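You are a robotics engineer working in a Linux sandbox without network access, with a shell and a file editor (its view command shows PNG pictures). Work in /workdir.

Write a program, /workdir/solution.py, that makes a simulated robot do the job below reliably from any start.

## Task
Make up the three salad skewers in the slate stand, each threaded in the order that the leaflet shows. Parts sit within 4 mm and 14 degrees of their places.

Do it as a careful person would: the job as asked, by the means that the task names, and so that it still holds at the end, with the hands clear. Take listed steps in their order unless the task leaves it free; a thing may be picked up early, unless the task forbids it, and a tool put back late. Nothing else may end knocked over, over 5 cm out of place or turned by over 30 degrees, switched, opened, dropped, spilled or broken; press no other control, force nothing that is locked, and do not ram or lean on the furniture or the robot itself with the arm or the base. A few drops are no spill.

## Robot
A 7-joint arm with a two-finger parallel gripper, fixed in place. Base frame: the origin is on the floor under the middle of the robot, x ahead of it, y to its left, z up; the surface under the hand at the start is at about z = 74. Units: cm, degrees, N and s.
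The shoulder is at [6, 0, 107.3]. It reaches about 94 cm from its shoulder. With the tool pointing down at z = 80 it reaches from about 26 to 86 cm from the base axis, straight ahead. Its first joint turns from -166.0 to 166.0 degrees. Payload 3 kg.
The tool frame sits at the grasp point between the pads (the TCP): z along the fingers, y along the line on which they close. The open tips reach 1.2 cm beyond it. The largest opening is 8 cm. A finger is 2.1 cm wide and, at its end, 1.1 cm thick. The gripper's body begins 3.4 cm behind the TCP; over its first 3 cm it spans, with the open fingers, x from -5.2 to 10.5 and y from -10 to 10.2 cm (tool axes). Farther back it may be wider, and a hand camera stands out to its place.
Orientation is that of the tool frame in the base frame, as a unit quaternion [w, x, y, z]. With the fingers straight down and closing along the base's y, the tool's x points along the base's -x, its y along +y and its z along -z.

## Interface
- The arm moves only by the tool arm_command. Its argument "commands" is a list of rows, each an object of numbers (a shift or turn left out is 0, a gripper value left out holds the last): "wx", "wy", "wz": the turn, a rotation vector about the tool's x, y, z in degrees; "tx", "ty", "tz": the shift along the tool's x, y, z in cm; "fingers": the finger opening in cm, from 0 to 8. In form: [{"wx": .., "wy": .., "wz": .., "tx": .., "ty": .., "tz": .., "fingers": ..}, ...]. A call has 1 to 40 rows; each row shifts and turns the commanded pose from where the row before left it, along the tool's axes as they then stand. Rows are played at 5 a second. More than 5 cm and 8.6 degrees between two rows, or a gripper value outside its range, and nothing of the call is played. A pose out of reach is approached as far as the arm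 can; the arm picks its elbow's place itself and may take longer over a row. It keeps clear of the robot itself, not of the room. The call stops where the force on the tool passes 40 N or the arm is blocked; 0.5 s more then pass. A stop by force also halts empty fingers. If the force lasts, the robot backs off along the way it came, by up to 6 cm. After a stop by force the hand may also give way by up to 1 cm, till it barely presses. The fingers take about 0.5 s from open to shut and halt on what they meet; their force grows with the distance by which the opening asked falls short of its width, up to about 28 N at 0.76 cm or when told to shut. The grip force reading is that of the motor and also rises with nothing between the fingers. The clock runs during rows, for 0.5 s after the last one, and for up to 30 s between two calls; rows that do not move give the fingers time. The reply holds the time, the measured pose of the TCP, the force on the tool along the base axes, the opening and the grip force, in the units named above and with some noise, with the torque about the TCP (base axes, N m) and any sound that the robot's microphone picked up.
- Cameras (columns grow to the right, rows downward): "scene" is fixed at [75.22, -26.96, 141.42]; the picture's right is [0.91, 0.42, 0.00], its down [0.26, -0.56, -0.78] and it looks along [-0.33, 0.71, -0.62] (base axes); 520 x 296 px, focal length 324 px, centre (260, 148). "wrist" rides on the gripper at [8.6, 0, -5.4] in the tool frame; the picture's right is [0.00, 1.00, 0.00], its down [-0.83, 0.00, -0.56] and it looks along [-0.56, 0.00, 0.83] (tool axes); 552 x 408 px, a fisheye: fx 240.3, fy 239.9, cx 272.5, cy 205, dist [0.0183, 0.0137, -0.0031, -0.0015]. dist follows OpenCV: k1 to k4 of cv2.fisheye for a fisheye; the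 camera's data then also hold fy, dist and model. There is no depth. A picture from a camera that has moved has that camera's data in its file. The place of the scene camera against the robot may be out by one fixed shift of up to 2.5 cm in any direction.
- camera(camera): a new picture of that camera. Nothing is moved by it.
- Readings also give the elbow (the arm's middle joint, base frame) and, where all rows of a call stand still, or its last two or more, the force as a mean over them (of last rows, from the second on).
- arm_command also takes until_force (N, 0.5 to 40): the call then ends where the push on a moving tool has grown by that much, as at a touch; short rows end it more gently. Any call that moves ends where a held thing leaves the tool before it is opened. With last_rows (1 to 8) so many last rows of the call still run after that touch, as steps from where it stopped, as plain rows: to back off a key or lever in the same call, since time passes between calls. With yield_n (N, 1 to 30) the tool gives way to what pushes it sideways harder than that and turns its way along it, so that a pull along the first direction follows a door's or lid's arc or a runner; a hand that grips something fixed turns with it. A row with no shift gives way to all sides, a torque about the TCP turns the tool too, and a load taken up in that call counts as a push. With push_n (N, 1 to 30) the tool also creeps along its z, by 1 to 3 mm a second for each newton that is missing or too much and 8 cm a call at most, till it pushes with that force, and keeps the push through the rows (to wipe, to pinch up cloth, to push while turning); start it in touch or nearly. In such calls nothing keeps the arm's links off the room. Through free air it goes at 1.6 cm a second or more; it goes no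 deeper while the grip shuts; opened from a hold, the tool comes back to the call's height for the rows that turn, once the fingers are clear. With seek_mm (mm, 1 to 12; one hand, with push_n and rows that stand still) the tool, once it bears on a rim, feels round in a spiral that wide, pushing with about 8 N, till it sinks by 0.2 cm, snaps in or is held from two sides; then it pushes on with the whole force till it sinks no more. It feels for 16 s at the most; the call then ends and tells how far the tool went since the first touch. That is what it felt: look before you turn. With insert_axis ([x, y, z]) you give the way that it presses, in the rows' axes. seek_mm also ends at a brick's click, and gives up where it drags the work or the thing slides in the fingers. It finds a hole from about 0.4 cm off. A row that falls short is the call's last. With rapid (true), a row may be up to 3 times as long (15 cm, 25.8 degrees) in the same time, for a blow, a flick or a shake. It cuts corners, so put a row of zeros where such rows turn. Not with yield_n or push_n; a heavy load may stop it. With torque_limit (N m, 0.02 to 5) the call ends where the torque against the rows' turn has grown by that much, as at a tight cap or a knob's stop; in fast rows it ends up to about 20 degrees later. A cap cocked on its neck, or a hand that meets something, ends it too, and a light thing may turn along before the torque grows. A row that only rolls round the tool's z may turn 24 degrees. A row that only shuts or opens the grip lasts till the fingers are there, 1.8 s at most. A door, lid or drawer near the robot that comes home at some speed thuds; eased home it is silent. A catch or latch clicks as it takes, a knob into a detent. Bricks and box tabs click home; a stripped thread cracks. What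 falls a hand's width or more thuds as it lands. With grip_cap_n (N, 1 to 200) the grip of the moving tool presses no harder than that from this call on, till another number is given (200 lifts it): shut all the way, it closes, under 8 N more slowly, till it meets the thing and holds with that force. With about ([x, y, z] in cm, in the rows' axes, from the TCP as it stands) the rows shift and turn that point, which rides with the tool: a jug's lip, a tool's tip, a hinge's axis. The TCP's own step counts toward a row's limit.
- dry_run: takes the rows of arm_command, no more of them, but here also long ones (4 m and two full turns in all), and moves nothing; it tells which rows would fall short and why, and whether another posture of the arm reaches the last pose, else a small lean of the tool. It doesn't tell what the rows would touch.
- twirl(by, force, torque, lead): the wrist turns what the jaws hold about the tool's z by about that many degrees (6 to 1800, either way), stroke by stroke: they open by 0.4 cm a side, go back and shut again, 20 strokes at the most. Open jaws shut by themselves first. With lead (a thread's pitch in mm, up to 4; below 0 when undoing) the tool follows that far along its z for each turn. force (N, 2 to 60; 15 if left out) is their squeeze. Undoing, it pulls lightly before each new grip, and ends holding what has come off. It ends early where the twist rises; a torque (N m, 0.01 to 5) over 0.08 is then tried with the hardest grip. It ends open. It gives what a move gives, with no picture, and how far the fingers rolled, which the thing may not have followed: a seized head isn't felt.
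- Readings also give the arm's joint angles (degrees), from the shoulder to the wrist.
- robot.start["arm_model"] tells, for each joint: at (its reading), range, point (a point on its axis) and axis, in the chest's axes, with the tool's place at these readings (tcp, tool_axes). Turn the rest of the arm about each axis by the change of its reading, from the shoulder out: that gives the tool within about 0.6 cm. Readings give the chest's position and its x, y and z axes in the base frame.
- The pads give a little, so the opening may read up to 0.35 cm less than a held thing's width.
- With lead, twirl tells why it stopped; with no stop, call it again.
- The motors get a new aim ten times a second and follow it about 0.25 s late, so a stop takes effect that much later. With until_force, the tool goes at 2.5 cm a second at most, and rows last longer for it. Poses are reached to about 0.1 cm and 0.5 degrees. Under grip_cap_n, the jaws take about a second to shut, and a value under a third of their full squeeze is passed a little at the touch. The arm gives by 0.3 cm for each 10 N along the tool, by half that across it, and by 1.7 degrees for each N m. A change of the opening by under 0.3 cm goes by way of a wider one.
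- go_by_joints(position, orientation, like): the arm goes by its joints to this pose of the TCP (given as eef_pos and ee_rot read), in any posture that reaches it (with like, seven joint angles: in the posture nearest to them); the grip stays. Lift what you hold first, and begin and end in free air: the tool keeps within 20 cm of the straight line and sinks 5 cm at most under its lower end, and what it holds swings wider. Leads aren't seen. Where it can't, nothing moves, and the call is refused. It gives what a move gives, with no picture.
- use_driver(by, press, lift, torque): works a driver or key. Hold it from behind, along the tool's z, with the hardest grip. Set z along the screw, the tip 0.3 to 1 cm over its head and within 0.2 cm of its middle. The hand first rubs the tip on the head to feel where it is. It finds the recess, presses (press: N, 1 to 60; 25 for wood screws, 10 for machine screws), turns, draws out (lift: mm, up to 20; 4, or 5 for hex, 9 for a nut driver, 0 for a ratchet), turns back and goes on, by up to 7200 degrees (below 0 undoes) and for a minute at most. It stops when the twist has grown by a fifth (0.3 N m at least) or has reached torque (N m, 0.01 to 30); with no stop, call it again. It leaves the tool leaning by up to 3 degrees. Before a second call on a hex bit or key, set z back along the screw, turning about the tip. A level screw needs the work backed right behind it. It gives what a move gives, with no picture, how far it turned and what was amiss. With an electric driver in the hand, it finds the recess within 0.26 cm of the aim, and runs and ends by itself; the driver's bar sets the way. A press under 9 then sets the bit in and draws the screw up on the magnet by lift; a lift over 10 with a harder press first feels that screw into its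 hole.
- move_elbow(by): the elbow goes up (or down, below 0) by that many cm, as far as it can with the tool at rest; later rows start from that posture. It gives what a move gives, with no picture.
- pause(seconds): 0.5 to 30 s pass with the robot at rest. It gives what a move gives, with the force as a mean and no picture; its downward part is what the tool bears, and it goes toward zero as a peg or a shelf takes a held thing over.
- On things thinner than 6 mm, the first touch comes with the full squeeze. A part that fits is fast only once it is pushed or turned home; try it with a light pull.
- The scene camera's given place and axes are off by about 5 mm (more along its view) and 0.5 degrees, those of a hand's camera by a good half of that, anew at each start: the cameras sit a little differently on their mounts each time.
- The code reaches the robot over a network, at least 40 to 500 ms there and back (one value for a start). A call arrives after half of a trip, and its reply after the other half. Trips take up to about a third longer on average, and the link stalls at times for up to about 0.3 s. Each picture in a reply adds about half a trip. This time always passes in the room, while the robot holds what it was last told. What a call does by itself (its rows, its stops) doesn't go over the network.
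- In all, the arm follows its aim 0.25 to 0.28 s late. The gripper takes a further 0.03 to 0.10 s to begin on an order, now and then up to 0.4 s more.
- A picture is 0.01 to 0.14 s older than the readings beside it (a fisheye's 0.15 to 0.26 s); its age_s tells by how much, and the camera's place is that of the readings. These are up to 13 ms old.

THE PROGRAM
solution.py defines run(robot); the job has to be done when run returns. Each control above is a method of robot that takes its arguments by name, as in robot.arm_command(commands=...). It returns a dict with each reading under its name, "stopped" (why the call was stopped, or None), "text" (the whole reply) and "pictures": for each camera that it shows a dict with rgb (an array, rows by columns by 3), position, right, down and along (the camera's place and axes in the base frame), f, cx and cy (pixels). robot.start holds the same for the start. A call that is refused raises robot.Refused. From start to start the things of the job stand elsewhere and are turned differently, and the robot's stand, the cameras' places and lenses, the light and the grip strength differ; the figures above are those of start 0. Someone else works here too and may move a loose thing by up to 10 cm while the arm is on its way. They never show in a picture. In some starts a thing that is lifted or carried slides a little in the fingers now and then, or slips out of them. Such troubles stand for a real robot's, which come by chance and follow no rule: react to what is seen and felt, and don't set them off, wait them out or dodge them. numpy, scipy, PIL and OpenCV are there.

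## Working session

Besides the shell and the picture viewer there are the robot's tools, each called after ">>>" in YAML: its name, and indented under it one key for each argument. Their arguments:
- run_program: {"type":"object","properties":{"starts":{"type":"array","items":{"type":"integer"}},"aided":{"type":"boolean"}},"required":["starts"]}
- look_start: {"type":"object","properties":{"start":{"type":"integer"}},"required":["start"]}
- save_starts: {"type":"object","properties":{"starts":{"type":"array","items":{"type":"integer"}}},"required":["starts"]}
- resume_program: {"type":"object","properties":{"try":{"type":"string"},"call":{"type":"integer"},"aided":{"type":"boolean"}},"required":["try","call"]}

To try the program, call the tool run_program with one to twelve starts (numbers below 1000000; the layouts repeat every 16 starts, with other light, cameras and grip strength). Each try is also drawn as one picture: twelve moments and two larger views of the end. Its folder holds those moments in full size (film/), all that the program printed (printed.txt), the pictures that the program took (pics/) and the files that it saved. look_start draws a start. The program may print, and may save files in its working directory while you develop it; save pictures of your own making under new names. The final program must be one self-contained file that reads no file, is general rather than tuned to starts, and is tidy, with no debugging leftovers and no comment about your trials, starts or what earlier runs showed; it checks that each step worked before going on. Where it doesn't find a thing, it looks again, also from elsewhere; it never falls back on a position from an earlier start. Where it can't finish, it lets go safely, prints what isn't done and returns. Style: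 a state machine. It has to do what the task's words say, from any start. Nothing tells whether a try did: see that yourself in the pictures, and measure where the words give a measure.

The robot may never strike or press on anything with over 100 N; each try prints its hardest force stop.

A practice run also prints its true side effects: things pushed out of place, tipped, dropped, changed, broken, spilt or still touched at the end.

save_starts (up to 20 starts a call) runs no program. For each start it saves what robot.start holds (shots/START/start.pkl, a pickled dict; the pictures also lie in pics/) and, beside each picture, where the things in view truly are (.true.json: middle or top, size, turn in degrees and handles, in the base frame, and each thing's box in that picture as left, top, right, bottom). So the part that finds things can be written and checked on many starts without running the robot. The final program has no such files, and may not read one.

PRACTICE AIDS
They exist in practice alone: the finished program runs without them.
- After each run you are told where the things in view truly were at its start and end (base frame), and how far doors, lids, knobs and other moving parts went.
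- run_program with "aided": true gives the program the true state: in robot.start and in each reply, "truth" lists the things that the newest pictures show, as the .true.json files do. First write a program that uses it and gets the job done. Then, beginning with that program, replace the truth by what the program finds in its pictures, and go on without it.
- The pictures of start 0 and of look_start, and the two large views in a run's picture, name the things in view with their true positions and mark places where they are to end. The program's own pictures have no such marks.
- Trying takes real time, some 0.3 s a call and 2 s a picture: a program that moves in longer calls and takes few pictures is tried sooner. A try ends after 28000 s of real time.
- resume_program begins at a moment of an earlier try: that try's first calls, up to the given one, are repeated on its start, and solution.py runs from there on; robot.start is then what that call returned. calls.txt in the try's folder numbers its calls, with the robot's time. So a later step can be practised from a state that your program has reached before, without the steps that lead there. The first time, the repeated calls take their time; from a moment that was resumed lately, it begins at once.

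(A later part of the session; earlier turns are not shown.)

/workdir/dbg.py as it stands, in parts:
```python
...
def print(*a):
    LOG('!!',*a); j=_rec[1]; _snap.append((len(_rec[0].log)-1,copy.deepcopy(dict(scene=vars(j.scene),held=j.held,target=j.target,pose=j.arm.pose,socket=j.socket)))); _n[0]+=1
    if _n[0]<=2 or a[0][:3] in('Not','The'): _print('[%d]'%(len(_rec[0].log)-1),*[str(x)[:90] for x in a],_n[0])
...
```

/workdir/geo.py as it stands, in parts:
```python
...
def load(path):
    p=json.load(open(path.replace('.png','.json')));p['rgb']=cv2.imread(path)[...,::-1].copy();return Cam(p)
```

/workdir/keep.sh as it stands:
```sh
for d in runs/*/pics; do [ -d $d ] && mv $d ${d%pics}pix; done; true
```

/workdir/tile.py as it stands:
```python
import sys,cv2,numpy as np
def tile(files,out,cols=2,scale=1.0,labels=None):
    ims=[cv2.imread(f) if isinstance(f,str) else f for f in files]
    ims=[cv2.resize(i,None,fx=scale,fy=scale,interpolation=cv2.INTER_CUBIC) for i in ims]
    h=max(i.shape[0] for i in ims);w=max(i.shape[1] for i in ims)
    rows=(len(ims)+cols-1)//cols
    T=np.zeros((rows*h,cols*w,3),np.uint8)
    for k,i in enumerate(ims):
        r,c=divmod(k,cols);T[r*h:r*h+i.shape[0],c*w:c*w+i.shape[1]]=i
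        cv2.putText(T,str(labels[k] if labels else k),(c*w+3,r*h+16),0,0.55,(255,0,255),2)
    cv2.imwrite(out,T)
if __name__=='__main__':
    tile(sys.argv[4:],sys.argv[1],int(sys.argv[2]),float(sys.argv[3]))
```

>>> run_program:
  starts: [400,401,402,403,404,405,406,407,408,409,410,235]

```text
start 400: the program ran to its end; ended at 1078 s after 664 calls; force stops 0; side effects: none; picture: runs/035_start400/film.png
truly, at the start (base frame, cm): steel skewer middle [12.4, 61.1, 82.5], turned 69.0 degrees; steel skewer middle [14.0, 65.3, 82.5], turned 69.0 degrees; steel skewer middle [15.6, 69.5, 82.5], turned 69.0 degrees; cucumber chunk middle [55.6, 50.1, 75.9], turned -80.0 degrees; cheese cube middle [79.0, 36.8, 75.0], turned 164.0 degrees; cherry tomato middle [54.7, 39.3, 76.3], turned -171.0 degrees; carrot chunk middle [50.8, 14.7, 74.6], turned -68.0 degrees; black olive middle [49.4, 41.1, 76.2], turned -125.0 degrees; carrot chunk middle [63.3, 12.8, 74.6], turned -3.0 degrees; cherry tomato middle [45.6, 34.4, 76.3], turned -79.0 degrees; cucumber chunk middle [72.0, 48.1, 74.7], turned 110.0 degrees; black olive middle [42.9, 24.3, 75.0], turned 155.0 degrees; cheese cube middle [41.9, 54.2, 75.0], turned 12.0 degrees; cheese cube middle [55.9, 18.4, 76.2], turned -35.0 degrees; black olive middle [55.9, 27.8, 76.2], turned 175.0 degrees; carrot chunk middle [39.3, 28.4, 75.2], turned -42.0 degrees
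truly, at the end (base frame, cm): steel skewer middle [26.2, 58.7, 82.5], turned 135.0 degrees; cucumber chunk middle [26.2, 58.6, 79.7], turned -171.0 degrees; cheese cube middle [31.8, 53.0, 87.1], turned 45.0 degrees; cherry tomato middle [37.4, 47.4, 86.9], turned 99.0 degrees; carrot chunk middle [31.8, 53.0, 79.6], turned 152.0 degrees; black olive middle [26.2, 58.7, 87.0], turned 158.0 degrees; cucumber chunk middle [37.4, 47.4, 85.1], turned -50.0 degrees; black olive middle [31.8, 52.9, 85.0], turned -10.0 degrees; cheese cube middle [26.1, 58.6, 81.4], turned -45.0 degrees; cheese cube middle [37.5, 47.3, 80.0], turned -135.0 degrees; carrot chunk middle [26.2, 58.8, 85.3], turned -22.0 degrees; cucumber chunk middle [31.8, 53.1, 83.3], turned -10.0 degrees; cherry tomato middle [26.2, 58.7, 83.5], turned 34.0 degrees; slate stand middle [31.8, 53.0, 75.7], turned -45.0 degrees; white garnish board middle [58.3, 32.9, 74.6], turned -45.0 degrees; skewer leaflet middle [59.0, 77.3, 87.3], turned -39.0 degrees
[664] The three skewers are made up. 1

start 401: the program ran to its end; ended at 994 s after 639 calls; force stops 0; side effects: none; picture: runs/035_start401/film.png
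truly, at the start (base frame, cm): steel skewer middle [1.0, 75.4, 82.5], turned 64.0 degrees; steel skewer middle [2.9, 79.5, 82.5], turned 64.0 degrees; steel skewer middle [4.9, 83.5, 82.5], turned 64.0 degrees; cucumber chunk middle [33.2, 63.7, 74.7], turned 146.0 degrees; cheese cube middle [28.7, 38.7, 75.0], turned 171.0 degrees; cherry tomato middle [50.3, 40.0, 76.3], turned 110.0 degrees; carrot chunk middle [33.5, 75.4, 74.6], turned -33.0 degrees; black olive middle [41.1, 27.6, 75.0], turned -70.0 degrees; carrot chunk middle [43.5, 40.9, 75.8], turned 8.0 degrees; cherry tomato middle [40.0, 56.3, 76.3], turned -42.0 degrees; cucumber chunk middle [35.6, 42.0, 75.9], turned 125.0 degrees; black olive middle [61.1, 38.6, 76.2], turned 155.0 degrees; cheese cube middle [64.0, 51.3, 75.0], turned 92.0 degrees; cheese cube middle [57.5, 48.7, 76.2], turned -30.0 degrees; black olive middle [49.0, 58.1, 76.2], turned 115.0 degrees; carrot chunk middle [61.9, 46.7, 75.8], turned 177.0 degrees
truly, at the end (base frame, cm): steel skewer middle [15.6, 69.3, 82.5], turned -45.0 degrees; cucumber chunk middle [26.8, 58.0, 85.1], turned 62.0 degrees; cheese cube middle [26.9, 58.0, 80.0], turned 134.0 degrees; cherry tomato middle [26.8, 58.0, 86.9], turned -159.0 degrees; carrot chunk middle [26.8, 58.0, 83.7], turned 176.0 degrees; black olive middle [15.6, 69.3, 87.0], turned -68.0 degrees; carrot chunk middle [21.2, 63.7, 79.6], turned 99.0 degrees; cherry tomato middle [15.7, 69.4, 83.5], turned -132.0 degrees; cucumber chunk middle [15.6, 69.4, 79.7], turned 34.0 degrees; black olive middle [21.2, 63.8, 85.0], turned -112.0 degrees; cheese cube middle [21.3, 63.7, 87.1], turned 135.0 degrees; cheese cube middle [15.5, 69.4, 81.4], turned 45.0 degrees; black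 olive middle [26.8, 58.0, 82.0], turned -17.0 degrees; carrot chunk middle [15.6, 69.3, 85.3], turned -148.0 degrees; cucumber chunk middle [21.2, 63.7, 83.3], turned -169.0 degrees; cherry tomato middle [21.2, 63.7, 81.4], turned 3.0 degrees
[639] The three skewers are made up. 1

start 402: the program ran to its end; ended at 936 s after 637 calls; force stops 0; side effects: none; picture: runs/035_start402/film.png
truly, at the start (base frame, cm): steel skewer middle [9.5, 71.8, 82.5], turned 11.0 degrees; steel skewer middle [13.9, 72.6, 82.5], turned 11.0 degrees; steel skewer middle [18.3, 73.5, 82.5], turned 11.0 degrees; cucumber chunk middle [54.9, 16.1, 75.9], turned 70.0 degrees; cheese cube middle [45.5, 53.5, 75.0], turned -128.0 degrees; cherry tomato middle [75.1, 35.8, 75.1], turned -163.0 degrees; carrot chunk middle [23.3, 67.8, 74.6], turned -1.0 degrees; black olive middle [14.7, 48.5, 75.0], turned 75.0 degrees; carrot chunk middle [50.9, 44.4, 75.8], turned -163.0 degrees; cherry tomato middle [37.3, 55.6, 75.1], turned 167.0 degrees; cucumber chunk middle [35.3, 33.2, 75.9], turned -160.0 degrees; black olive middle [60.2, 44.8, 76.2], turned -57.0 degrees; cheese cube middle [65.1, 33.1, 76.2], turned -140.0 degrees; cheese cube middle [43.2, 49.3, 75.0], turned 172.0 degrees; black olive middle [25.7, 32.5, 75.0], turned 118.0 degrees; carrot chunk middle [38.2, 23.4, 75.3], turned 126.0 degrees
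truly, at the end (base frame, cm): steel skewer middle [19.1, 58.7, 82.5], turned -45.0 degrees; steel skewer middle [24.8, 53.0, 82.5], turned -45.0 degrees; cucumber chunk middle [19.2, 58.7, 79.7], turned -20.0 degrees; cheese cube middle [24.8, 53.0, 87.1], turned 135.0 degrees; cherry tomato middle [30.3, 47.3, 86.9], turned -87.0 degrees; black olive middle [19.2, 58.7, 87.0], turned 67.0 degrees; carrot chunk middle [19.1, 58.7, 85.3], turned 107.0 degrees; cherry tomato middle [24.7, 53.0, 81.4], turned 138.0 degrees; cucumber chunk middle [30.4, 47.4, 85.1], turned 129.0 degrees; black olive middle [30.4, 47.4, 82.0], turned -148.0 degrees; cheese cube middle [30.5, 47.4, 80.0], turned 134.0 degrees; cheese cube middle [19.1, 58.7, 81.4], turned 45.0 degrees; black olive middle [24.8, 53.0, 85.0], turned 112.0 degrees; carrot chunk middle [24.8, 53.0, 79.6], turned 26.0 degrees; cucumber chunk middle [24.8, 53.1, 83.3], turned -6.0 degrees; cherry tomato middle [19.1, 58.7, 83.5], turned -89.0 degrees
[637] The three skewers are made up. 1

start 403: the program ran to its end; ended at 1026 s after 669 calls; force stops 0; side effects: none; picture: runs/035_start403/film.png
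truly, at the start (base frame, cm): steel skewer middle [4.9, 76.8, 82.5], turned 42.0 degrees; steel skewer middle [8.3, 79.8, 82.5], turned 42.0 degrees; steel skewer middle [11.7, 82.8, 82.5], turned 42.0 degrees; cucumber chunk middle [65.1, 33.0, 75.9], turned 44.0 degrees; cheese cube middle [55.7, 48.9, 76.2], turned 134.0 degrees; cherry tomato middle [21.3, 53.0, 75.1], turned -166.0 degrees; carrot chunk middle [66.1, 62.4, 74.6], turned 115.0 degrees; black olive middle [41.4, 24.3, 75.0], turned 68.0 degrees; carrot chunk middle [53.4, 37.0, 75.8], turned 56.0 degrees; cherry tomato middle [40.7, 48.2, 76.3], turned -61.0 degrees; cucumber chunk middle [35.7, 42.8, 75.9], turned -146.0 degrees; black olive middle [37.1, 29.8, 75.0], turned -109.0 degrees; cheese cube middle [69.9, 34.3, 75.0], turned 98.0 degrees; cheese cube middle [49.2, 48.1, 76.2], turned -93.0 degrees; black olive middle [45.3, 32.2, 76.2], turned -177.0 degrees; carrot chunk middle [24.9, 46.4, 74.6], turned 104.0 degrees
truly, at the end (base frame, cm): steel skewer middle [19.1, 65.8, 82.5], turned -45.0 degrees; cucumber chunk middle [30.5, 54.5, 85.1], turned -67.0 degrees; cheese cube middle [19.2, 65.8, 81.4], turned 44.0 degrees; cherry tomato middle [30.5, 54.5, 86.9], turned 106.0 degrees; carrot chunk middle [19.2, 65.7, 85.3], turned -12.0 degrees; black olive middle [24.7, 60.2, 85.0], turned -82.0 degrees; carrot chunk middle [24.7, 60.1, 79.6], turned -33.0 degrees; cucumber chunk middle [19.2, 65.8, 79.7], turned 94.0 degrees; black olive middle [19.2, 65.7, 87.0], turned 85.0 degrees; cheese cube middle [24.7, 60.1, 87.1], turned 136.0 degrees; cheese cube middle [30.4, 54.4, 80.0], turned 134.0 degrees; cucumber chunk middle [24.8, 60.1, 83.3], turned 6.0 degrees;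 cherry tomato middle [19.1, 65.8, 83.5], turned -34.0 degrees; slate stand middle [24.7, 60.1, 75.7], turned -45.0 degrees; white garnish board middle [51.3, 40.0, 74.6], turned -45.0 degrees; skewer leaflet middle [50.8, 84.2, 87.3], turned -46.0 degrees
[669] The three skewers are made up. 1

start 404: the program ran to its end; ended at 1016 s after 646 calls; force stops 0; side effects: none; picture: runs/035_start404/film.png
truly, at the start (base frame, cm): steel skewer middle [-2.0, 71.3, 82.5], turned 77.0 degrees; steel skewer middle [-1.0, 75.7, 82.5], turned 77.0 degrees; steel skewer middle [0.1, 80.1, 82.5], turned 77.0 degrees; cucumber chunk middle [26.5, 54.9, 74.7], turned 20.0 degrees; cheese cube middle [24.3, 61.2, 75.0], turned -30.0 degrees; cherry tomato middle [23.9, 28.4, 75.2], turned 140.0 degrees; carrot chunk middle [45.5, 20.9, 75.8], turned 37.0 degrees; black olive middle [28.7, 60.1, 75.0], turned -140.0 degrees; carrot chunk middle [67.8, 46.2, 74.6], turned -83.0 degrees; cherry tomato middle [65.5, 28.7, 75.1], turned -127.0 degrees; cucumber chunk middle [36.1, 61.4, 74.7], turned -57.0 degrees; black olive middle [34.2, 50.4, 76.2], turned 152.0 degrees; cheese cube middle [48.7, 52.5, 75.0], turned 86.0 degrees; cheese cube middle [32.5, 20.9, 75.0], turned 2.0 degrees; black olive middle [36.3, 30.8, 76.2], turned -105.0 degrees; carrot chunk middle [33.8, 34.1, 75.8], turned 144.0 degrees
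truly, at the end (base frame, cm): steel skewer middle [8.5, 62.3, 82.5], turned 135.0 degrees; steel skewer middle [14.1, 56.6, 82.5], turned -45.0 degrees; cucumber chunk middle [19.7, 50.9, 85.1], turned -70.0 degrees; cheese cube middle [14.1, 56.5, 87.1], turned 135.0 degrees; black olive middle [8.5, 62.3, 87.0], turned -113.0 degrees; carrot chunk middle [8.4, 62.3, 85.3], turned -9.0 degrees; cherry tomato middle [19.8, 51.0, 86.9], turned 157.0 degrees; cucumber chunk middle [14.1, 56.7, 83.3], turned 157.0 degrees; black olive middle [14.2, 56.6, 85.0], turned 63.0 degrees; cheese cube middle [8.5, 62.3, 81.4], turned 45.0 degrees; cheese cube middle [19.9, 51.0, 80.0], turned -46.0 degrees; carrot chunk middle [14.1, 56.7, 79.6], turned 107.0 degrees; cucumber chunk middle [8.5, 62.3, 79.7], turned -114.0 degrees; cherry tomato middle [8.5, 62.3, 83.5], turned 164.0 degrees; slate stand middle [14.1, 56.6, 75.7], turned -45.0 degrees; white garnish board middle [40.7, 36.4, 74.6], turned -45.0 degrees
[646] The three skewers are made up. 1

start 405: the program ran to its end; ended at 468 s after 352 calls; force stops 0; side effects: none; picture: runs/035_start405/film.png
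truly, at the start (base frame, cm): steel skewer middle [1.5, 71.5, 82.5], turned 31.0 degrees; steel skewer middle [5.3, 73.8, 82.5], turned 31.0 degrees; steel skewer middle [9.2, 76.0, 82.5], turned 31.0 degrees; cucumber chunk middle [70.6, 34.5, 74.7], turned 124.0 degrees; cheese cube middle [52.2, 20.2, 76.2], turned 103.0 degrees; cherry tomato middle [68.1, 40.4, 75.1], turned -107.0 degrees; carrot chunk middle [57.3, 27.7, 75.8], turned -88.0 degrees; black olive middle [35.5, 37.9, 76.2], turned -29.0 degrees; carrot chunk middle [45.1, 30.3, 75.8], turned 141.0 degrees; cherry tomato middle [46.1, 54.9, 76.3], turned 13.0 degrees; cucumber chunk middle [64.6, 49.5, 74.7], turned 40.0 degrees; black olive middle [42.8, 16.8, 74.9], turned 132.0 degrees; cheese cube middle [39.0, 20.6, 75.0], turned 53.0 degrees; cheese cube middle [54.4, 47.3, 76.2], turned -129.0 degrees; black olive middle [34.2, 48.1, 75.0], turned 179.0 degrees; carrot chunk middle [63.1, 57.0, 74.6], turned 165.0 degrees
truly, at the end (base frame, cm): steel skewer middle [15.5, 62.3, 82.5], turned -45.0 degrees; steel skewer middle [21.2, 56.6, 82.5], turned -45.0 degrees; steel skewer middle [26.8, 50.9, 82.5], turned 135.0 degrees; cucumber chunk middle [70.6, 34.5, 74.7], turned 124.0 degrees; cheese cube middle [52.2, 20.2, 76.2], turned 103.0 degrees; cherry tomato middle [68.1, 40.4, 75.1], turned -107.0 degrees; carrot chunk middle [57.3, 27.7, 75.8], turned -88.0 degrees; black olive middle [35.5, 37.9, 76.2], turned -29.0 degrees; carrot chunk middle [45.1, 30.3, 75.8], turned 141.0 degrees; cherry tomato middle [46.1, 54.9, 76.3], turned 13.0 degrees; cucumber chunk middle [64.6, 49.5, 74.7], turned 40.0 degrees; black olive middle [42.8, 16.8, 74.9], turned 132.0 degrees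; cheese cube middle [39.0, 20.6, 75.0], turned 53.0 degrees; cheese cube middle [54.4, 47.3, 76.2], turned -129.0 degrees; black olive middle [44.0, 40.2, 76.2], turned 177.0 degrees; carrot chunk middle [63.1, 57.0, 74.6], turned 165.0 degrees
[202] choose: no cucumber is in sight 1
[203] choose: no cucumber is in sight 2
[352] Not done: the left socket lacks cucumber, cheese, tomato, carrot, olive. 12
[352] Not done: the middle socket lacks carrot, tomato, cucumber, olive, cheese. 13
[352] Not done: the right socket lacks cheese, olive, carrot, cucumber, tomato. 14

start 406: the program ran to its end; ended at 977 s after 647 calls; force stops 0; side effects: none; picture: runs/035_start406/film.png
truly, at the start (base frame, cm): steel skewer middle [2.8, 71.7, 82.5], turned 73.0 degrees; steel skewer middle [4.2, 76.0, 82.5], turned 73.0 degrees; steel skewer middle [5.5, 80.2, 82.5], turned 73.0 degrees; cucumber chunk middle [39.1, 46.1, 75.9], turned 20.0 degrees; cheese cube middle [11.1, 41.1, 75.0], turned -65.0 degrees; cherry tomato middle [28.2, 24.3, 75.1], turned 116.0 degrees; carrot chunk middle [37.7, 30.3, 75.8], turned 167.0 degrees; black olive middle [40.7, 25.1, 76.2], turned 70.0 degrees; carrot chunk middle [16.2, 44.2, 74.6], turned -158.0 degrees; cherry tomato middle [27.9, 68.9, 75.1], turned 25.0 degrees; cucumber chunk middle [57.9, 41.9, 74.7], turned 135.0 degrees; black olive middle [34.6, 57.8, 75.0], turned 109.0 degrees; cheese cube middle [34.7, 36.7, 76.2], turned 116.0 degrees; cheese cube middle [36.7, 53.0, 76.2], turned -67.0 degrees; black olive middle [39.9, 35.5, 76.2], turned -26.0 degrees; carrot chunk middle [28.0, 41.6, 75.8], turned -52.0 degrees
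truly, at the end (base frame, cm): steel skewer middle [8.5, 62.2, 82.5], turned 135.0 degrees; steel skewer middle [14.1, 56.6, 82.5], turned 135.0 degrees; cucumber chunk middle [14.2, 56.6, 83.3], turned -55.0 degrees; cheese cube middle [14.1, 56.6, 87.1], turned -45.0 degrees; cherry tomato middle [19.8, 51.0, 86.9], turned 112.0 degrees; carrot chunk middle [14.2, 56.6, 79.6], turned 103.0 degrees; carrot chunk middle [8.5, 62.2, 85.3], turned -68.0 degrees; cherry tomato middle [8.4, 62.2, 83.5], turned 16.0 degrees; cucumber chunk middle [8.5, 62.2, 79.7], turned -31.0 degrees; black olive middle [8.5, 62.3, 87.0], turned 66.0 degrees; cheese cube middle [19.8, 50.9, 80.0], turned 44.0 degrees; cheese cube middle [8.5, 62.3, 81.4], turned -135.0 degrees; black olive middle [14.1, 56.7, 85.0], turned 66.0 degrees; cucumber chunk middle [19.7, 50.9, 85.1], turned -18.0 degrees; slate stand middle [14.1, 56.6, 75.7], turned -45.0 degrees; skewer leaflet middle [41.9, 75.1, 87.3], turned -42.0 degrees
[647] The three skewers are made up. 1

start 407: the program ran to its end; ended at 912 s after 569 calls; force stops 0; side effects: none; picture: runs/035_start407/film.png
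truly, at the start (base frame, cm): steel skewer middle [44.8, 59.3, 82.5], turned 16.0 degrees; steel skewer middle [49.2, 60.5, 82.5], turned 16.0 degrees; steel skewer middle [53.5, 61.7, 82.5], turned 16.0 degrees; cucumber chunk middle [61.7, 9.0, 75.9], turned 167.0 degrees; cheese cube middle [54.8, 32.3, 75.0], turned 61.0 degrees; cherry tomato middle [34.8, 26.7, 75.1], turned -65.0 degrees; carrot chunk middle [43.2, -17.2, 75.8], turned 130.0 degrees; black olive middle [57.8, -11.4, 76.2], turned 32.0 degrees; carrot chunk middle [36.2, -16.5, 75.8], turned 51.0 degrees; cherry tomato middle [38.8, -6.9, 76.3], turned 18.0 degrees; cucumber chunk middle [67.2, -12.8, 74.7], turned 78.0 degrees; black olive middle [46.1, -10.9, 76.2], turned -100.0 degrees; cheese cube middle [34.2, 22.1, 75.0], turned -164.0 degrees; cheese cube middle [50.0, -7.1, 76.2], turned 115.0 degrees; black olive middle [53.5, -14.1, 76.2], turned -73.0 degrees; carrot chunk middle [57.9, 16.6, 74.6], turned -113.0 degrees
truly, at the end (base frame, cm): steel skewer middle [45.0, 43.0, 82.5], turned 90.0 degrees; cucumber chunk middle [44.9, 43.0, 79.7], turned 75.0 degrees; cheese cube middle [45.0, 34.9, 87.1], turned -90.0 degrees; cherry tomato middle [45.0, 26.9, 86.9], turned -74.0 degrees; carrot chunk middle [45.1, 35.0, 79.6], turned -7.0 degrees; black olive middle [44.9, 26.9, 82.0], turned 130.0 degrees; carrot chunk middle [45.0, 43.1, 85.3], turned -99.0 degrees; cherry tomato middle [44.9, 43.0, 83.5], turned -2.0 degrees; cucumber chunk middle [45.0, 35.0, 83.3], turned 166.0 degrees; black olive middle [44.9, 43.1, 87.0], turned 124.0 degrees; cheese cube middle [44.9, 26.9, 80.0], turned 90.0 degrees; cheese cube middle [44.9, 43.0, 81.4], turned 0.0 degrees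; black olive middle [44.9, 35.0, 85.0], turned 22.0 degrees; carrot chunk middle [44.9, 27.0, 83.7], turned 158.0 degrees; cucumber chunk middle [44.9, 27.0, 85.1], turned 159.0 degrees; cherry tomato middle [44.9, 35.0, 81.4], turned 107.0 degrees
[569] The three skewers are made up. 1

start 408: the program ran to its end; ended at 1106 s after 759 calls; force stops 0; side effects: none; picture: runs/035_start408/film.png
truly, at the start (base frame, cm): steel skewer middle [10.2, 59.0, 82.5], turned 38.0 degrees; steel skewer middle [13.7, 61.8, 82.5], turned 38.0 degrees; steel skewer middle [17.2, 64.5, 82.5], turned 38.0 degrees; cucumber chunk middle [44.2, 53.0, 74.7], turned 98.0 degrees; cheese cube middle [53.2, 11.6, 76.2], turned 128.0 degrees; cherry tomato middle [38.0, 38.7, 75.3], turned -18.0 degrees; carrot chunk middle [52.4, 31.7, 75.8], turned 149.0 degrees; black olive middle [36.8, 50.6, 75.0], turned 107.0 degrees; carrot chunk middle [57.0, 20.1, 75.8], turned 154.0 degrees; cherry tomato middle [54.7, 47.2, 76.3], turned -40.0 degrees; cucumber chunk middle [78.6, 33.8, 74.7], turned -68.0 degrees; black olive middle [65.4, 12.2, 74.9], turned 43.0 degrees; cheese cube middle [35.2, 25.0, 75.0], turned 140.0 degrees; cheese cube middle [46.1, 14.3, 75.0], turned 99.0 degrees; black olive middle [67.1, 27.6, 76.2], turned 93.0 degrees; carrot chunk middle [55.4, 39.4, 75.8], turned 128.0 degrees
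truly, at the end (base frame, cm): steel skewer middle [22.6, 55.2, 82.5], turned 135.0 degrees; cucumber chunk middle [22.6, 55.2, 79.7], turned 50.0 degrees; cheese cube middle [22.6, 55.1, 81.4], turned 45.0 degrees; cherry tomato middle [33.9, 43.9, 86.9], turned 67.0 degrees; carrot chunk middle [22.6, 55.2, 85.3], turned -108.0 degrees; black olive middle [22.7, 55.2, 87.0], turned -163.0 degrees; carrot chunk middle [28.3, 49.5, 79.6], turned -116.0 degrees; cherry tomato middle [28.4, 49.4, 81.4], turned 50.0 degrees; cucumber chunk middle [28.3, 49.5, 83.3], turned 153.0 degrees; black olive middle [28.3, 49.5, 85.0], turned 68.0 degrees; cheese cube middle [28.2, 49.4, 87.1], turned 135.0 degrees; cheese cube middle [33.9, 43.8, 80.0], turned -44.0 degrees; black olive middle [33.9, 43.8, 82.0], turned -164.0 degrees; carrot chunk middle [33.9, 43.8, 83.7], turned 28.0 degrees; cucumber chunk middle [33.9, 43.8, 85.1], turned -150.0 degrees; cherry tomato middle [22.7, 55.2, 83.5], turned 82.0 degrees
[759] The three skewers are made up. 1

start 409: the program ran to its end; ended at 1595 s after 900 calls; force stops 0; side effects: none; picture: runs/035_start409/film.png
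truly, at the start (base frame, cm): steel skewer middle [20.1, 72.0, 82.5], turned 40.0 degrees; steel skewer middle [23.5, 74.9, 82.5], turned 40.0 degrees; steel skewer middle [26.9, 77.8, 82.5], turned 40.0 degrees; cucumber chunk middle [51.0, 20.2, 75.9], turned 32.0 degrees; cheese cube middle [45.2, 50.8, 75.0], turned -145.0 degrees; cherry tomato middle [42.3, 60.1, 75.1], turned -59.0 degrees; carrot chunk middle [63.4, 27.9, 75.8], turned 105.0 degrees; black olive middle [54.9, 15.8, 76.2], turned 127.0 degrees; carrot chunk middle [69.8, 51.0, 74.6], turned 118.0 degrees; cherry tomato middle [57.8, 32.2, 76.3], turned 54.0 degrees; cucumber chunk middle [61.2, 17.7, 75.9], turned 87.0 degrees; black olive middle [54.9, 48.9, 76.2], turned 6.0 degrees; cheese cube middle [44.8, 22.3, 75.0], turned -112.0 degrees; cheese cube middle [80.7, 30.2, 75.0], turned 112.0 degrees; black olive middle [60.7, 46.0, 76.2], turned 171.0 degrees; carrot chunk middle [30.4, 42.1, 74.6], turned -9.0 degrees
truly, at the end (base frame, cm): steel skewer middle [26.2, 58.7, 82.5], turned -44.0 degrees; cucumber chunk middle [26.2, 58.7, 79.7], turned 123.0 degrees; cheese cube middle [26.2, 58.6, 81.4], turned -40.0 degrees; cherry tomato middle [26.2, 58.7, 83.5], turned -21.0 degrees; carrot chunk middle [31.8, 53.0, 79.6], turned 17.0 degrees; black olive middle [26.1, 58.6, 87.0], turned 25.0 degrees; cherry tomato middle [37.4, 47.4, 86.9], turned -35.0 degrees; cucumber chunk middle [31.8, 53.0, 83.3], turned -14.0 degrees; black olive middle [31.8, 53.0, 85.0], turned 98.0 degrees; cheese cube middle [37.4, 47.4, 80.0], turned -134.0 degrees; cheese cube middle [31.9, 53.0, 87.1], turned 135.0 degrees; carrot chunk middle [26.2, 58.7, 85.3], turned 81.0 degrees; cucumber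 chunk middle [37.4, 47.4, 85.1], turned -60.0 degrees; cherry tomato middle [31.8, 53.1, 81.4], turned 23.0 degrees; slate stand middle [31.8, 53.0, 75.7], turned -45.0 degrees; white garnish board middle [58.4, 32.9, 74.6], turned -45.0 degrees
[695] take_piece: the fingers met something beside the cheese 1
[719] take_piece: the fingers met something beside the cheese 2
[900] The three skewers are made up. 3

start 410: the program ran to its end; ended at 1146 s after 711 calls; force stops 0; side effects: none; picture: runs/035_start410/film.png
truly, at the start (base frame, cm): steel skewer middle [12.6, 69.0, 82.5], turned 73.0 degrees; steel skewer middle [14.0, 73.3, 82.5], turned 73.0 degrees; steel skewer middle [15.3, 77.6, 82.5], turned 73.0 degrees; cucumber chunk middle [31.6, 65.4, 74.7], turned -131.0 degrees; cheese cube middle [33.9, 39.5, 75.0], turned -29.0 degrees; cherry tomato middle [44.9, 54.8, 75.1], turned 118.0 degrees; carrot chunk middle [54.9, 25.3, 75.8], turned -112.0 degrees; black olive middle [52.3, 54.2, 74.9], turned 33.0 degrees; carrot chunk middle [22.2, 51.1, 74.6], turned 101.0 degrees; cherry tomato middle [55.9, 48.9, 76.3], turned 121.0 degrees; cucumber chunk middle [36.3, 60.8, 74.7], turned 116.0 degrees; black olive middle [60.1, 19.3, 76.2], turned 37.0 degrees; cheese cube middle [71.4, 38.0, 76.2], turned 119.0 degrees; cheese cube middle [72.9, 33.6, 76.2], turned 162.0 degrees; black olive middle [50.4, 23.0, 76.2], turned -60.0 degrees; carrot chunk middle [38.0, 35.6, 75.8], turned -111.0 degrees
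truly, at the end (base frame, cm): steel skewer middle [22.6, 62.2, 82.5], turned 135.0 degrees; cucumber chunk middle [28.3, 56.6, 83.3], turned -40.0 degrees; cheese cube middle [33.9, 50.9, 80.0], turned -44.0 degrees; black olive middle [22.6, 62.3, 87.0], turned -157.0 degrees; carrot chunk middle [22.6, 62.2, 85.3], turned -167.0 degrees; cherry tomato middle [34.0, 50.9, 86.9], turned 47.0 degrees; cucumber chunk middle [34.0, 50.9, 85.1], turned -155.0 degrees; black olive middle [28.3, 56.6, 85.0], turned 127.0 degrees; cheese cube middle [28.3, 56.6, 87.1], turned -136.0 degrees; cheese cube middle [22.6, 62.3, 81.4], turned -135.0 degrees; carrot chunk middle [28.3, 56.6, 79.6], turned -22.0 degrees; cucumber chunk middle [22.6, 62.3, 79.7], turned -122.0 degrees; cherry tomato middle [22.6, 62.2, 83.5], turned 21.0 degrees; slate stand middle [28.3, 56.6, 75.7], turned -45.0 degrees; skewer leaflet middle [54.5, 79.9, 87.3], turned -54.0 degrees; white garnish board middle [55.1, 34.3, 74.6], turned -47.0 degrees
[711] The three skewers are made up. 1

start 235: the program ran to its end; ended at 1009 s after 652 calls; force stops 0; side effects: none; picture: runs/035_start235/film.png
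truly, at the start (base frame, cm): steel skewer middle [11.9, 69.3, 82.5], turned 79.0 degrees; steel skewer middle [12.7, 73.7, 82.5], turned 79.0 degrees; steel skewer middle [13.6, 78.1, 82.5], turned 79.0 degrees; cucumber chunk middle [43.9, 58.3, 74.7], turned -47.0 degrees; cheese cube middle [53.7, 52.3, 76.2], turned -137.0 degrees; cherry tomato middle [68.1, 20.3, 75.2], turned -85.0 degrees; carrot chunk middle [67.7, 30.1, 75.8], turned 178.0 degrees; black olive middle [55.0, 32.1, 76.2], turned 140.0 degrees; carrot chunk middle [59.5, 16.0, 74.6], turned 33.0 degrees; cherry tomato middle [50.4, 59.6, 75.1], turned 156.0 degrees; cucumber chunk middle [62.8, 43.0, 75.9], turned -136.0 degrees; black olive middle [78.3, 44.0, 75.0], turned -132.0 degrees; cheese cube middle [51.1, 48.4, 76.2], turned 50.0 degrees; cheese cube middle [60.3, 27.1, 76.2], turned -2.0 degrees; black olive middle [75.0, 33.7, 75.0], turned -115.0 degrees; carrot chunk middle [60.2, 54.4, 75.8], turned -40.0 degrees
truly, at the end (base frame, cm): steel skewer middle [26.2, 65.7, 82.5], turned 135.0 degrees; cucumber chunk middle [37.5, 54.5, 85.1], turned 32.0 degrees; cheese cube middle [31.8, 60.1, 87.1], turned -135.0 degrees; cherry tomato middle [37.5, 54.4, 86.9], turned -68.0 degrees; carrot chunk middle [31.9, 60.1, 79.6], turned -93.0 degrees; black olive middle [37.5, 54.4, 82.0], turned -107.0 degrees; carrot chunk middle [26.1, 65.7, 85.3], turned 121.0 degrees; cherry tomato middle [31.8, 60.1, 81.4], turned 112.0 degrees; cucumber chunk middle [31.9, 60.1, 83.3], turned -52.0 degrees; black olive middle [31.8, 60.1, 85.0], turned 68.0 degrees; cheese cube middle [26.2, 65.7, 81.4], turned 45.0 degrees; cheese cube middle [37.4, 54.4, 80.0], turned 44.0 degrees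; black olive middle [26.1, 65.6, 87.0], turned -24.0 degrees; carrot chunk middle [37.4, 54.4, 83.7], turned 50.0 degrees; cucumber chunk middle [26.2, 65.7, 79.7], turned -124.0 degrees; cherry tomato middle [26.1, 65.8, 83.5], turned -45.0 degrees
[652] The three skewers are made up. 1
```

```bash
cd /workdir && sh keep.sh; cat runs/035_start405/dbg.txt | sed 's/np.float64//g' | cut -c1-330 | head -22; grep -B4 -A4 '!! take' runs/035_start409/dbg.txt | cut -c1-200; cat t19.py; python t19.py 035_start405 3 0.75 45:6
```

```text
[47 p16] survey [('tomato', (0.04)), ('tomato', (0.04)), ('tomato', (0.06)), ('cheese', (0.06)), ('cheese', (0.11)), ('cheese', (0.15)), ('cheese', (0.16)), ('olive', (0.17)), ('olive', (0.23)), ('olive', (0.25)), ('cheese', (0.26))]
[53 p18] piece olive [34.23 47.99 75.05] 0.00 2 2.00
[56 p18] grasp [ 34.23  47.99  75.35 150.     0.  ] 3.09 nan
[63 p19] put [ 44.19  40.12  76.74 150.     0.17]
[87 p22] skewer [ 0.04  0.14 12.33] [-0.    0.09 -0.  ] [-0.    0.09 -0.  ]
[97 p22] feel 0.00 0.00 0.00 -0.08 2.34
[100 p22] feel 0.15 0.00 0.00 2.29 2.34
[132 p27] skewer [ 0.17  0.23 12.42] [-0.    0.06 -0.  ] [-0.    0.06 -0.  ]
[138 p27] feel 0.00 0.00 0.00 -0.05 2.34
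[145 p27] feel 0.15 0.00 0.00 -0.02 2.34
[153 p27] feel -0.15 0.00 0.00 -0.13 2.34
[163 p27] feel 0.00 0.14 0.00 2.29 2.34
[190 p32] skewer [-0.03 -0.14 12.3 ] [-0.    0.13  0.  ] [-0.    0.13  0.  ]
[193 p32] feel 0.00 0.00 0.00 2.32 2.34
[202 p34] !! choose: no cucumber is in sight
[203 p34] !! choose: no cucumber is in sight
[231 p43] survey [('cheese', (0.0)), ('cheese', (0.02)), ('tomato', (0.03)), ('tomato', (0.04)), ('tomato', (0.05)), ('cheese', (0.09)), ('cheese', (0.1)), ('olive', (0.22)), ('olive', (0.22)), ('olive', (0.26)), ('cheese', (0.48))]
[231 p43] !! choose: no cucumber is in sight
[232 p43] !! choose: no cucumber is in sight
[260 p52] survey [('cheese', (0.03)), ('cheese', (0.03)), ('tomato', (0.04)), ('tomato', (0.05)), ('tomato', (0.06)), ('cheese', (0.09)), ('cheese', (0.1)), ('olive', (0.18)), ('olive', (0.27)), ('olive', (0.27)), ('cheese', (0.35))]
[260 p52] !! choose: no cucumber is in sight
[261 p52] !! choose: no cucumber is in sight
[674 p114] feel -0.17 0.00 0.00 3.59 3.60
[677 p115] check 1.00
[689 p119] piece cheese [80.83 30.3  75.01] 89.91 4 0.76
[692 p119] grasp [80.93 30.34 75.53 21.62 10.  ] 3.20 10.00
[695 p120] !! take_piece: the fingers met something beside the cheese
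[709 p124] piece cheese [80.82 30.3  75.  ] 89.91 4 1.12
[712 p124] grasp [80.85 30.32 75.64 21.89 15.  ] 3.20 15.00
[719 p125] !! take_piece: the fingers met something beside the cheese
[749 p134] survey [('tomato', np.float64(0.03)), ('cheese', np.float64(0.24)), ('olive', np.float64(0.41)), ('olive', np.float64(0.48))]
[761 p138] piece cheese [80.83 30.29 75.01] 89.63 4 0.64
[764 p138] grasp [80.73 30.25 75.6  21.91 10.  ] 2.61 10.00
[775 p139] put [58.15 22.46 76.81 30.   10.  ]
from dev import *
R=Run(sys.argv[1]); F=[]
for a in sys.argv[4:]:
    i,n=map(int,a.split(':')) if ':' in a else (int(a),1)
    F+=[R.pic(i,b) for b in range(n)][::-1]
tile([R.files[k] for k in F],'v/o.png',int(sys.argv[2]),float(sys.argv[3]),F)
```

View /workdir/v/o.png

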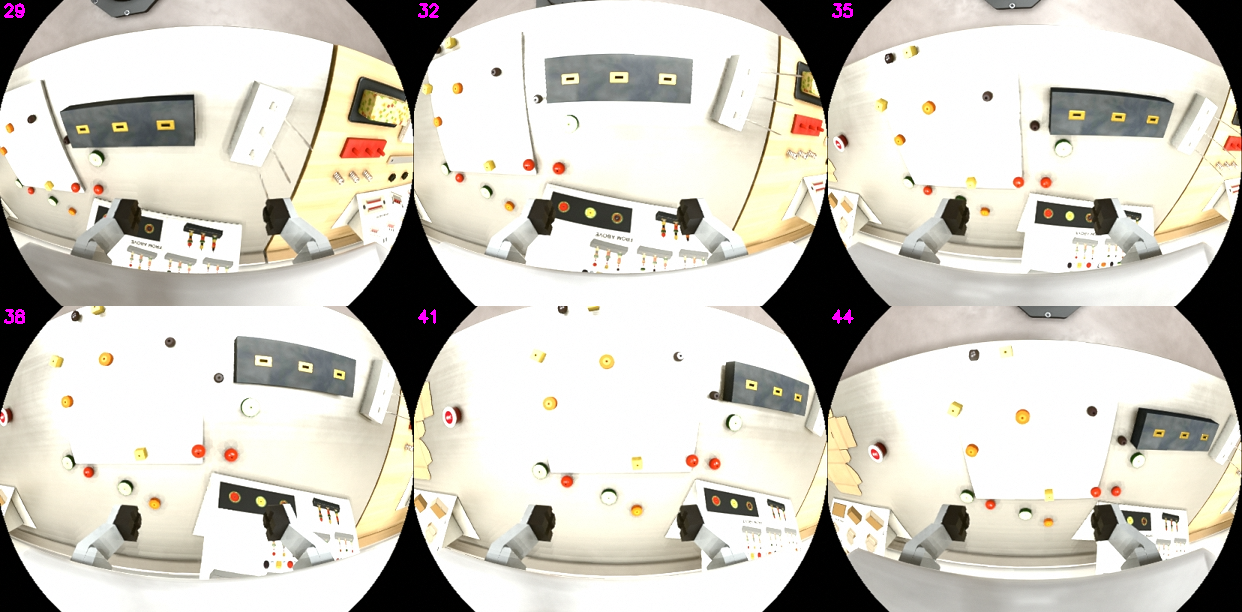

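```bash
cd /workdir && cat t54.py; cat t57.py; cat collect.py; sed -n 80,120p dev.py
```

```text
import cv2,numpy as np,glob,os
rows=[]
for d in glob.glob('shots/*'):
    s=int(os.path.basename(d)); r=[s]
    for cam in('wrist','scene'):
        I=cv2.imread(f'{d}/pics/000_{cam}.png')[...,::-1].astype(float)
        J=I[40:290,100:450] if cam=='wrist' else I
        r+=[np.median(J.mean(-1)),(J.min(-1)>250).mean()]
        if cam=='wrist':
            b=I[375:400,230:320].reshape(-1,3).mean(0); r+=[*b, (I[375:400,230:320].mean(-1)-cv2.GaussianBlur(I.mean(-1),(0,0),2)[375:400,230:320]).std()]
    rows.append(r)
R=np.array(sorted(rows,key=lambda r:-r[4])); np.save('/tmp/light.npy',R)
np.set_printoptions(precision=2,suppress=True,linewidth=150)
print(len(R)); print('start med sat  body r g b  noise | scene med sat'); print(R[:16]); print(R[-8:]); print(np.percentile(R[:,1:],[0,5,25,50,75,95,100],axis=0))
# survey + close-up check on collected starts
from dev import *
import multiprocessing as mp
cv2.setNumThreads(1)
mode=sys.argv[1]
def one(d):
    C=Coll(d); sc=C.scene; out=''
    if not sc.is_mapped(): return '%d unmapped'%C.n
    if 's' in mode:
        L=sc.spot(C.survey(),sc.stand.point(15,13),(50,29)); used=set(); miss=[]; worst=0; err=0
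        for p in C.P:
            m=[q for q in L if q.name==p.name and norm((q.middle-p.middle)[:2])<1.3]
            if not m: miss.append((p.name,*p.middle[:2].tolist())); continue
            used.add(id(m[0])); worst=max(worst,m[0].doubt); err=max(err,norm((m[0].middle-p.middle)[:2]))
        cnt=collections.Counter(q.name for q in L if q.doubt<.42)
        out+='%3d worst doubt %.2f err %.2f n=%s miss %s other %s'%(C.n,worst,err,''.join(str(cnt[k]) for k in KINDS),miss,['%s %.0f,%.0f %.2f'%(q.name[:3],*q.middle[:2],q.doubt) for q in L if id(q) not in used and q.doubt>0.1])
    if 'c' in mode:
        bad=[]; E=[]; D=0
        for name,c,tilt,idx in C.meta['close']:
            if len(idx)<2: bad.append((name,'noview')); continue
            V=[C.view(i) for i in idx]; seen=sc.spot(V[:2],c,(12,12)); near=[q for q in seen if q.name==name and norm(q.middle-c)<2]
            if not near: bad.append((name,c[:2].tolist(),'unseen',[(q.name,round(q.doubt,2)) for q in seen if norm(q.middle-c)<2])); continue
            near.sort(key=lambda q:norm(q.middle-c)); D=max(D,near[0].doubt)
            p=measure_upright(V[:2],name,near[0].middle)
            if not p and tilt>8: p=measure_tilted(V,name,near[0].middle)
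            if not p or abs(p.tilt-tilt)>10: bad.append((name,c[:2].tolist(),tilt,p and round(p.tilt))); continue
            E.append(p.middle-c)
        E=np.array(E); E-=np.median(E,0)
        out+='\n%3d close n=%d doubt %.2f maxerr %.2f %.2f bad %s'%(C.n,len(E),D,norm(E[:,:2]).max(),np.abs(E[:,2]).max(),bad)
    return out
if __name__=='__main__':
    ds=[d for pat in (sys.argv[2:] or ['033_*']) for d in sorted(glob.glob('runs/'+pat))]
    with mp.Pool(2) as P:
        for r in P.imap(one,ds): print(r.strip('\n'),flush=True)

def _collect(job, robot):
    job.find_stand()
    first=len(robot.log)
    try: job.survey()
    except Trouble as t: _print(t)
    meta=dict(survey=[i for i in range(first,len(robot.log)) if robot.log[i][0]=='camera'],close=[])
    P=[]
    for n,k,rep in robot.log:
        for t in rep.get('truth') or []:
            nm=[x for x in KINDS if x in t['name']]; c=np.array(t['centre'])
            if nm and not any(norm(p.middle-c)<1 for p in P): P.append(Piece(nm[0],c,turn(t['yaw']*UP)@turn([t['tilt'],0,0])))
    job.scene.loose=P; todo=list(P)
    while todo and job.scene.is_mapped():
        p=min(todo,key=lambda q:norm(q.middle-job.arm.position)); todo.remove(p); views=[]; idx=[]
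        try:
            for _ in range(2 if p.tilt<8 else 4):
                views.append(job.look_from(lookouts(job.scene,job.arm.pose,p.middle,views))); idx.append(len(robot.log)-1)
        except Trouble as t: job.arm.rise(CLEAR_Z)
        meta['close'].append((p.name,p.middle,p.tilt,idx))
    L=job.scene.leaflet; meta['leaflet']=L and (L.middle,L.axes,L.half)
    _pickle.dump(meta,open('collect.pkl','wb'))
Job.run=lambda job:_collect(job,job.robot)
            for t in rep.get('truth') or []:
                nm=[x for x in KINDS if x in t['name']]; c=np.array(t['centre'])
                if nm and not any(norm(p.middle-c)<1 for p in s.P): s.P.append(Piece(nm[0],c,turn(t['yaw']*UP)@turn([t['tilt'],0,0])))
    def survey(s): return [s.view(i) for i in s.meta['survey']]
def colls(pat='033_*'): return [Coll(d) for d in sorted(glob.glob('/workdir/runs/'+pat))]
S.LOG=lambda *a:None
```

>>> save_starts:
  starts: [405,409,411,412,413,414,415,416,417,418,419,420,421,422,423,424,425,426,427,428]

```text
shots/405: start.pkl, pics/000_scene.true.json, pics/000_wrist.true.json
shots/409: start.pkl, pics/000_scene.true.json, pics/000_wrist.true.json
shots/411: start.pkl, pics/000_scene.true.json, pics/000_wrist.true.json
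shots/412: start.pkl, pics/000_scene.true.json, pics/000_wrist.true.json
shots/413: start.pkl, pics/000_scene.true.json, pics/000_wrist.true.json
shots/414: start.pkl, pics/000_scene.true.json, pics/000_wrist.true.json
shots/415: start.pkl, pics/000_scene.true.json, pics/000_wrist.true.json
shots/416: start.pkl, pics/000_scene.true.json, pics/000_wrist.true.json
shots/417: start.pkl, pics/000_scene.true.json, pics/000_wrist.true.json
shots/418: start.pkl, pics/000_scene.true.json, pics/000_wrist.true.json
shots/419: start.pkl, pics/000_scene.true.json, pics/000_wrist.true.json
shots/420: start.pkl, pics/000_scene.true.json, pics/000_wrist.true.json
shots/421: start.pkl, pics/000_scene.true.json, pics/000_wrist.true.json
shots/422: start.pkl, pics/000_scene.true.json, pics/000_wrist.true.json
shots/423: start.pkl, pics/000_scene.true.json, pics/000_wrist.true.json
shots/424: start.pkl, pics/000_scene.true.json, pics/000_wrist.true.json
shots/425: start.pkl, pics/000_scene.true.json, pics/000_wrist.true.json
shots/426: start.pkl, pics/000_scene.true.json, pics/000_wrist.true.json
shots/427: start.pkl, pics/000_scene.true.json, pics/000_wrist.true.json
shots/428: start.pkl, pics/000_scene.true.json, pics/000_wrist.true.json
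```

```bash
cd /workdir && python t54.py; python - <<'E'
import numpy as np, cv2, glob
from tile import tile
R=np.load('/tmp/light.npy')
S=[int(r[0]) for r in R[:8]]
tile([f'shots/{s}/pics/000_wrist.png' for s in S],'v/o.png',4,0.6,S)
# does exposure change between the pictures of one run?
for run in ('035_start405','033_start101','033_start104','035_start400'):
    fs=sorted(glob.glob(f'runs/{run}/pix/*wrist.png'))[:18]
    print(run,[int(cv2.imread(f)[385:400,250:300].mean()) for f in fs],[int(np.median(cv2.imread(f)[40:290,100:450])) for f in fs])
E
```

```text
182
start med sat  body r g b  noise | scene med sat
[[101.   254.67   0.85 253.75 253.45 253.1    2.57 157.67   0.01]
 [405.   235.67   0.39 224.07 222.13 215.35   1.13 137.33   0.  ]
 [114.   165.67   0.2  173.98 174.12 162.84  10.74 148.67   0.  ]
 [225.   190.67   0.01 185.26 169.79 157.9    0.83 136.67   0.  ]
 [263.   183.     0.   185.93 167.18 150.89   7.31 148.33   0.  ]
 [  0.   157.33   0.   170.98 164.94 153.27   2.49 146.33   0.  ]
 [212.   181.67   0.01 170.79 163.49 149.66   8.73 135.67   0.  ]
 [285.   131.67   0.   170.49 161.49 144.51  18.21 149.67   0.  ]
 [220.   165.67   0.   160.05 159.11 148.42  12.05 144.33   0.  ]
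 [229.   170.67   0.02 170.26 157.2  136.87   9.41 143.     0.  ]
 [409.   134.5    0.   171.06 157.13 129.93  10.54 116.33   0.  ]
 [294.   160.     0.23 165.35 157.06 145.16   9.69 123.33   0.  ]
 [284.   158.67   0.   158.51 154.71 148.09   6.59 151.     0.  ]
 [264.   135.33   0.   166.41 153.93 138.52  15.34 130.33   0.  ]
 [305.   107.     0.   156.96 153.12 143.15   4.84 135.67   0.  ]
 [316.   117.33   0.   171.18 152.2  125.53  14.79 131.     0.  ]]
[[233.   123.67   0.   107.49  98.42  89.55   7.42 119.33   0.  ]
 [  7.   134.     0.   105.47  97.84  87.14   7.88 126.67   0.  ]
 [293.   128.     0.    98.54  97.56  92.08   5.65 120.33   0.  ]
 [280.   117.     0.   108.23  97.3   85.75   4.9  117.     0.  ]
 [111.   120.67   0.   105.7   96.44  84.84   1.97 100.     0.  ]
 [206.   147.     0.   104.59  96.26  94.54   0.72 116.67   0.01]
 [281.   135.33   0.    98.46  94.94  89.98   3.46 129.33   0.  ]
 [273.   102.67   0.    99.53  91.62  75.56   7.06 121.33   0.  ]]
[[ 69.67   0.    98.46  91.62  75.56   0.65 100.     0.  ]
 [ 92.02   0.   105.48 100.13  89.44   0.69 116.02   0.  ]
 [122.67   0.   117.   113.69 103.07   0.84 123.33   0.  ]
 [136.     0.   127.37 122.49 114.04   4.39 132.33   0.  ]
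 [151.     0.   142.34 134.57 127.18   7.45 139.67   0.  ]
 [180.47   0.05 170.48 157.19 147.94  11.95 151.97   0.01]
 [254.67   0.85 253.75 253.45 253.1   19.7  180.     0.13]]
035_start405 [225, 213, 206, 227, 254, 254, 254, 254, 252, 213, 187, 254, 210, 254, 254, 208, 200, 170] [236, 223, 251, 254, 254, 254, 253, 254, 254, 254, 249, 254, 254, 254, 255, 254, 255, 242]
033_start101 [254, 254, 252, 253, 254, 254, 254, 254, 254, 254, 252, 254, 254, 254, 254, 254, 254] [255, 255, 254, 254, 254, 254, 254, 254, 255, 255, 255, 254, 255, 255, 255, 255, 255]
033_start104 [144, 137, 121, 153, 220, 215, 236, 223, 192, 148, 136, 188, 165, 199, 189, 157, 174, 160] [178, 171, 170, 199, 175, 188, 184, 196, 177, 195, 189, 190, 224, 204, 246, 254, 246, 238]
035_start400 [115, 121, 98, 144, 203, 173, 210, 173, 160, 104, 111, 144, 125, 155, 145, 123, 152, 112] [116, 122, 157, 187, 171, 161, 162, 160, 144, 167, 176, 167, 184, 181, 228, 234, 240, 80]
```

View /workdir/v/o.png

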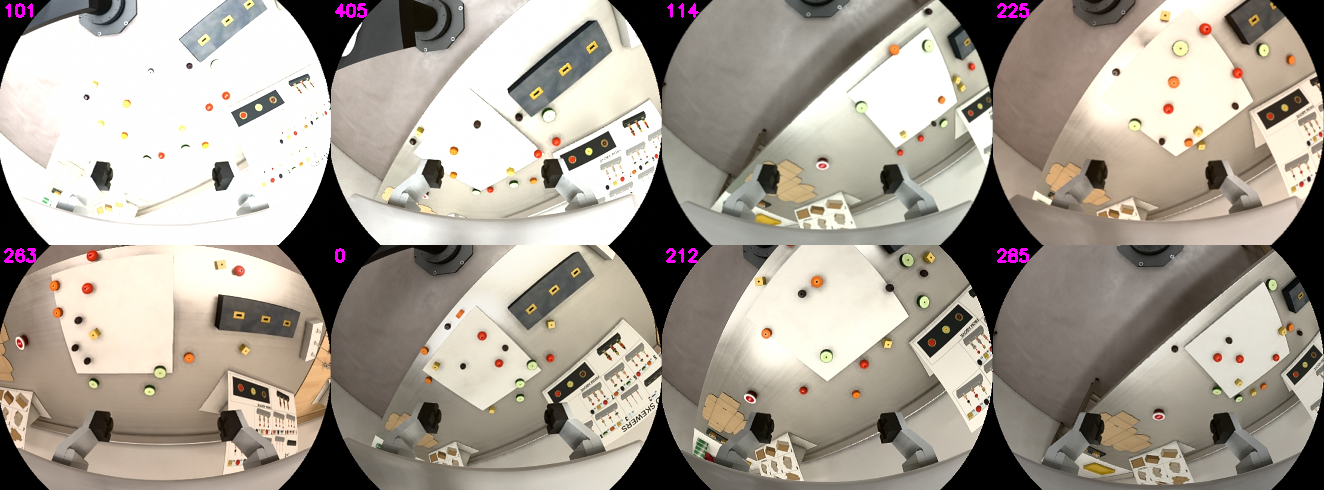

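>>> save_starts:
  starts: [1605,1621,1637,1653,1669,1685,1701,1717,1733,1749,1765,1781,1797,1813,1829,1845,1861,1877,1893,1909]

```text
shots/1605: start.pkl, pics/000_scene.true.json, pics/000_wrist.true.json
shots/1621: start.pkl, pics/000_scene.true.json, pics/000_wrist.true.json
shots/1637: start.pkl, pics/000_scene.true.json, pics/000_wrist.true.json
shots/1653: start.pkl, pics/000_scene.true.json, pics/000_wrist.true.json
shots/1669: start.pkl, pics/000_scene.true.json, pics/000_wrist.true.json
shots/1685: start.pkl, pics/000_scene.true.json, pics/000_wrist.true.json
shots/1701: start.pkl, pics/000_scene.true.json, pics/000_wrist.true.json
shots/1717: start.pkl, pics/000_scene.true.json, pics/000_wrist.true.json
shots/1733: start.pkl, pics/000_scene.true.json, pics/000_wrist.true.json
shots/1749: start.pkl, pics/000_scene.true.json, pics/000_wrist.true.json
shots/1765: start.pkl, pics/000_scene.true.json, pics/000_wrist.true.json
shots/1781: start.pkl, pics/000_scene.true.json, pics/000_wrist.true.json
shots/1797: start.pkl, pics/000_scene.true.json, pics/000_wrist.true.json
shots/1813: start.pkl, pics/000_scene.true.json, pics/000_wrist.true.json
shots/1829: start.pkl, pics/000_scene.true.json, pics/000_wrist.true.json
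shots/1845: start.pkl, pics/000_scene.true.json, pics/000_wrist.true.json
shots/1861: start.pkl, pics/000_scene.true.json, pics/000_wrist.true.json
shots/1877: start.pkl, pics/000_scene.true.json, pics/000_wrist.true.json
shots/1893: start.pkl, pics/000_scene.true.json, pics/000_wrist.true.json
shots/1909: start.pkl, pics/000_scene.true.json, pics/000_wrist.true.json
```

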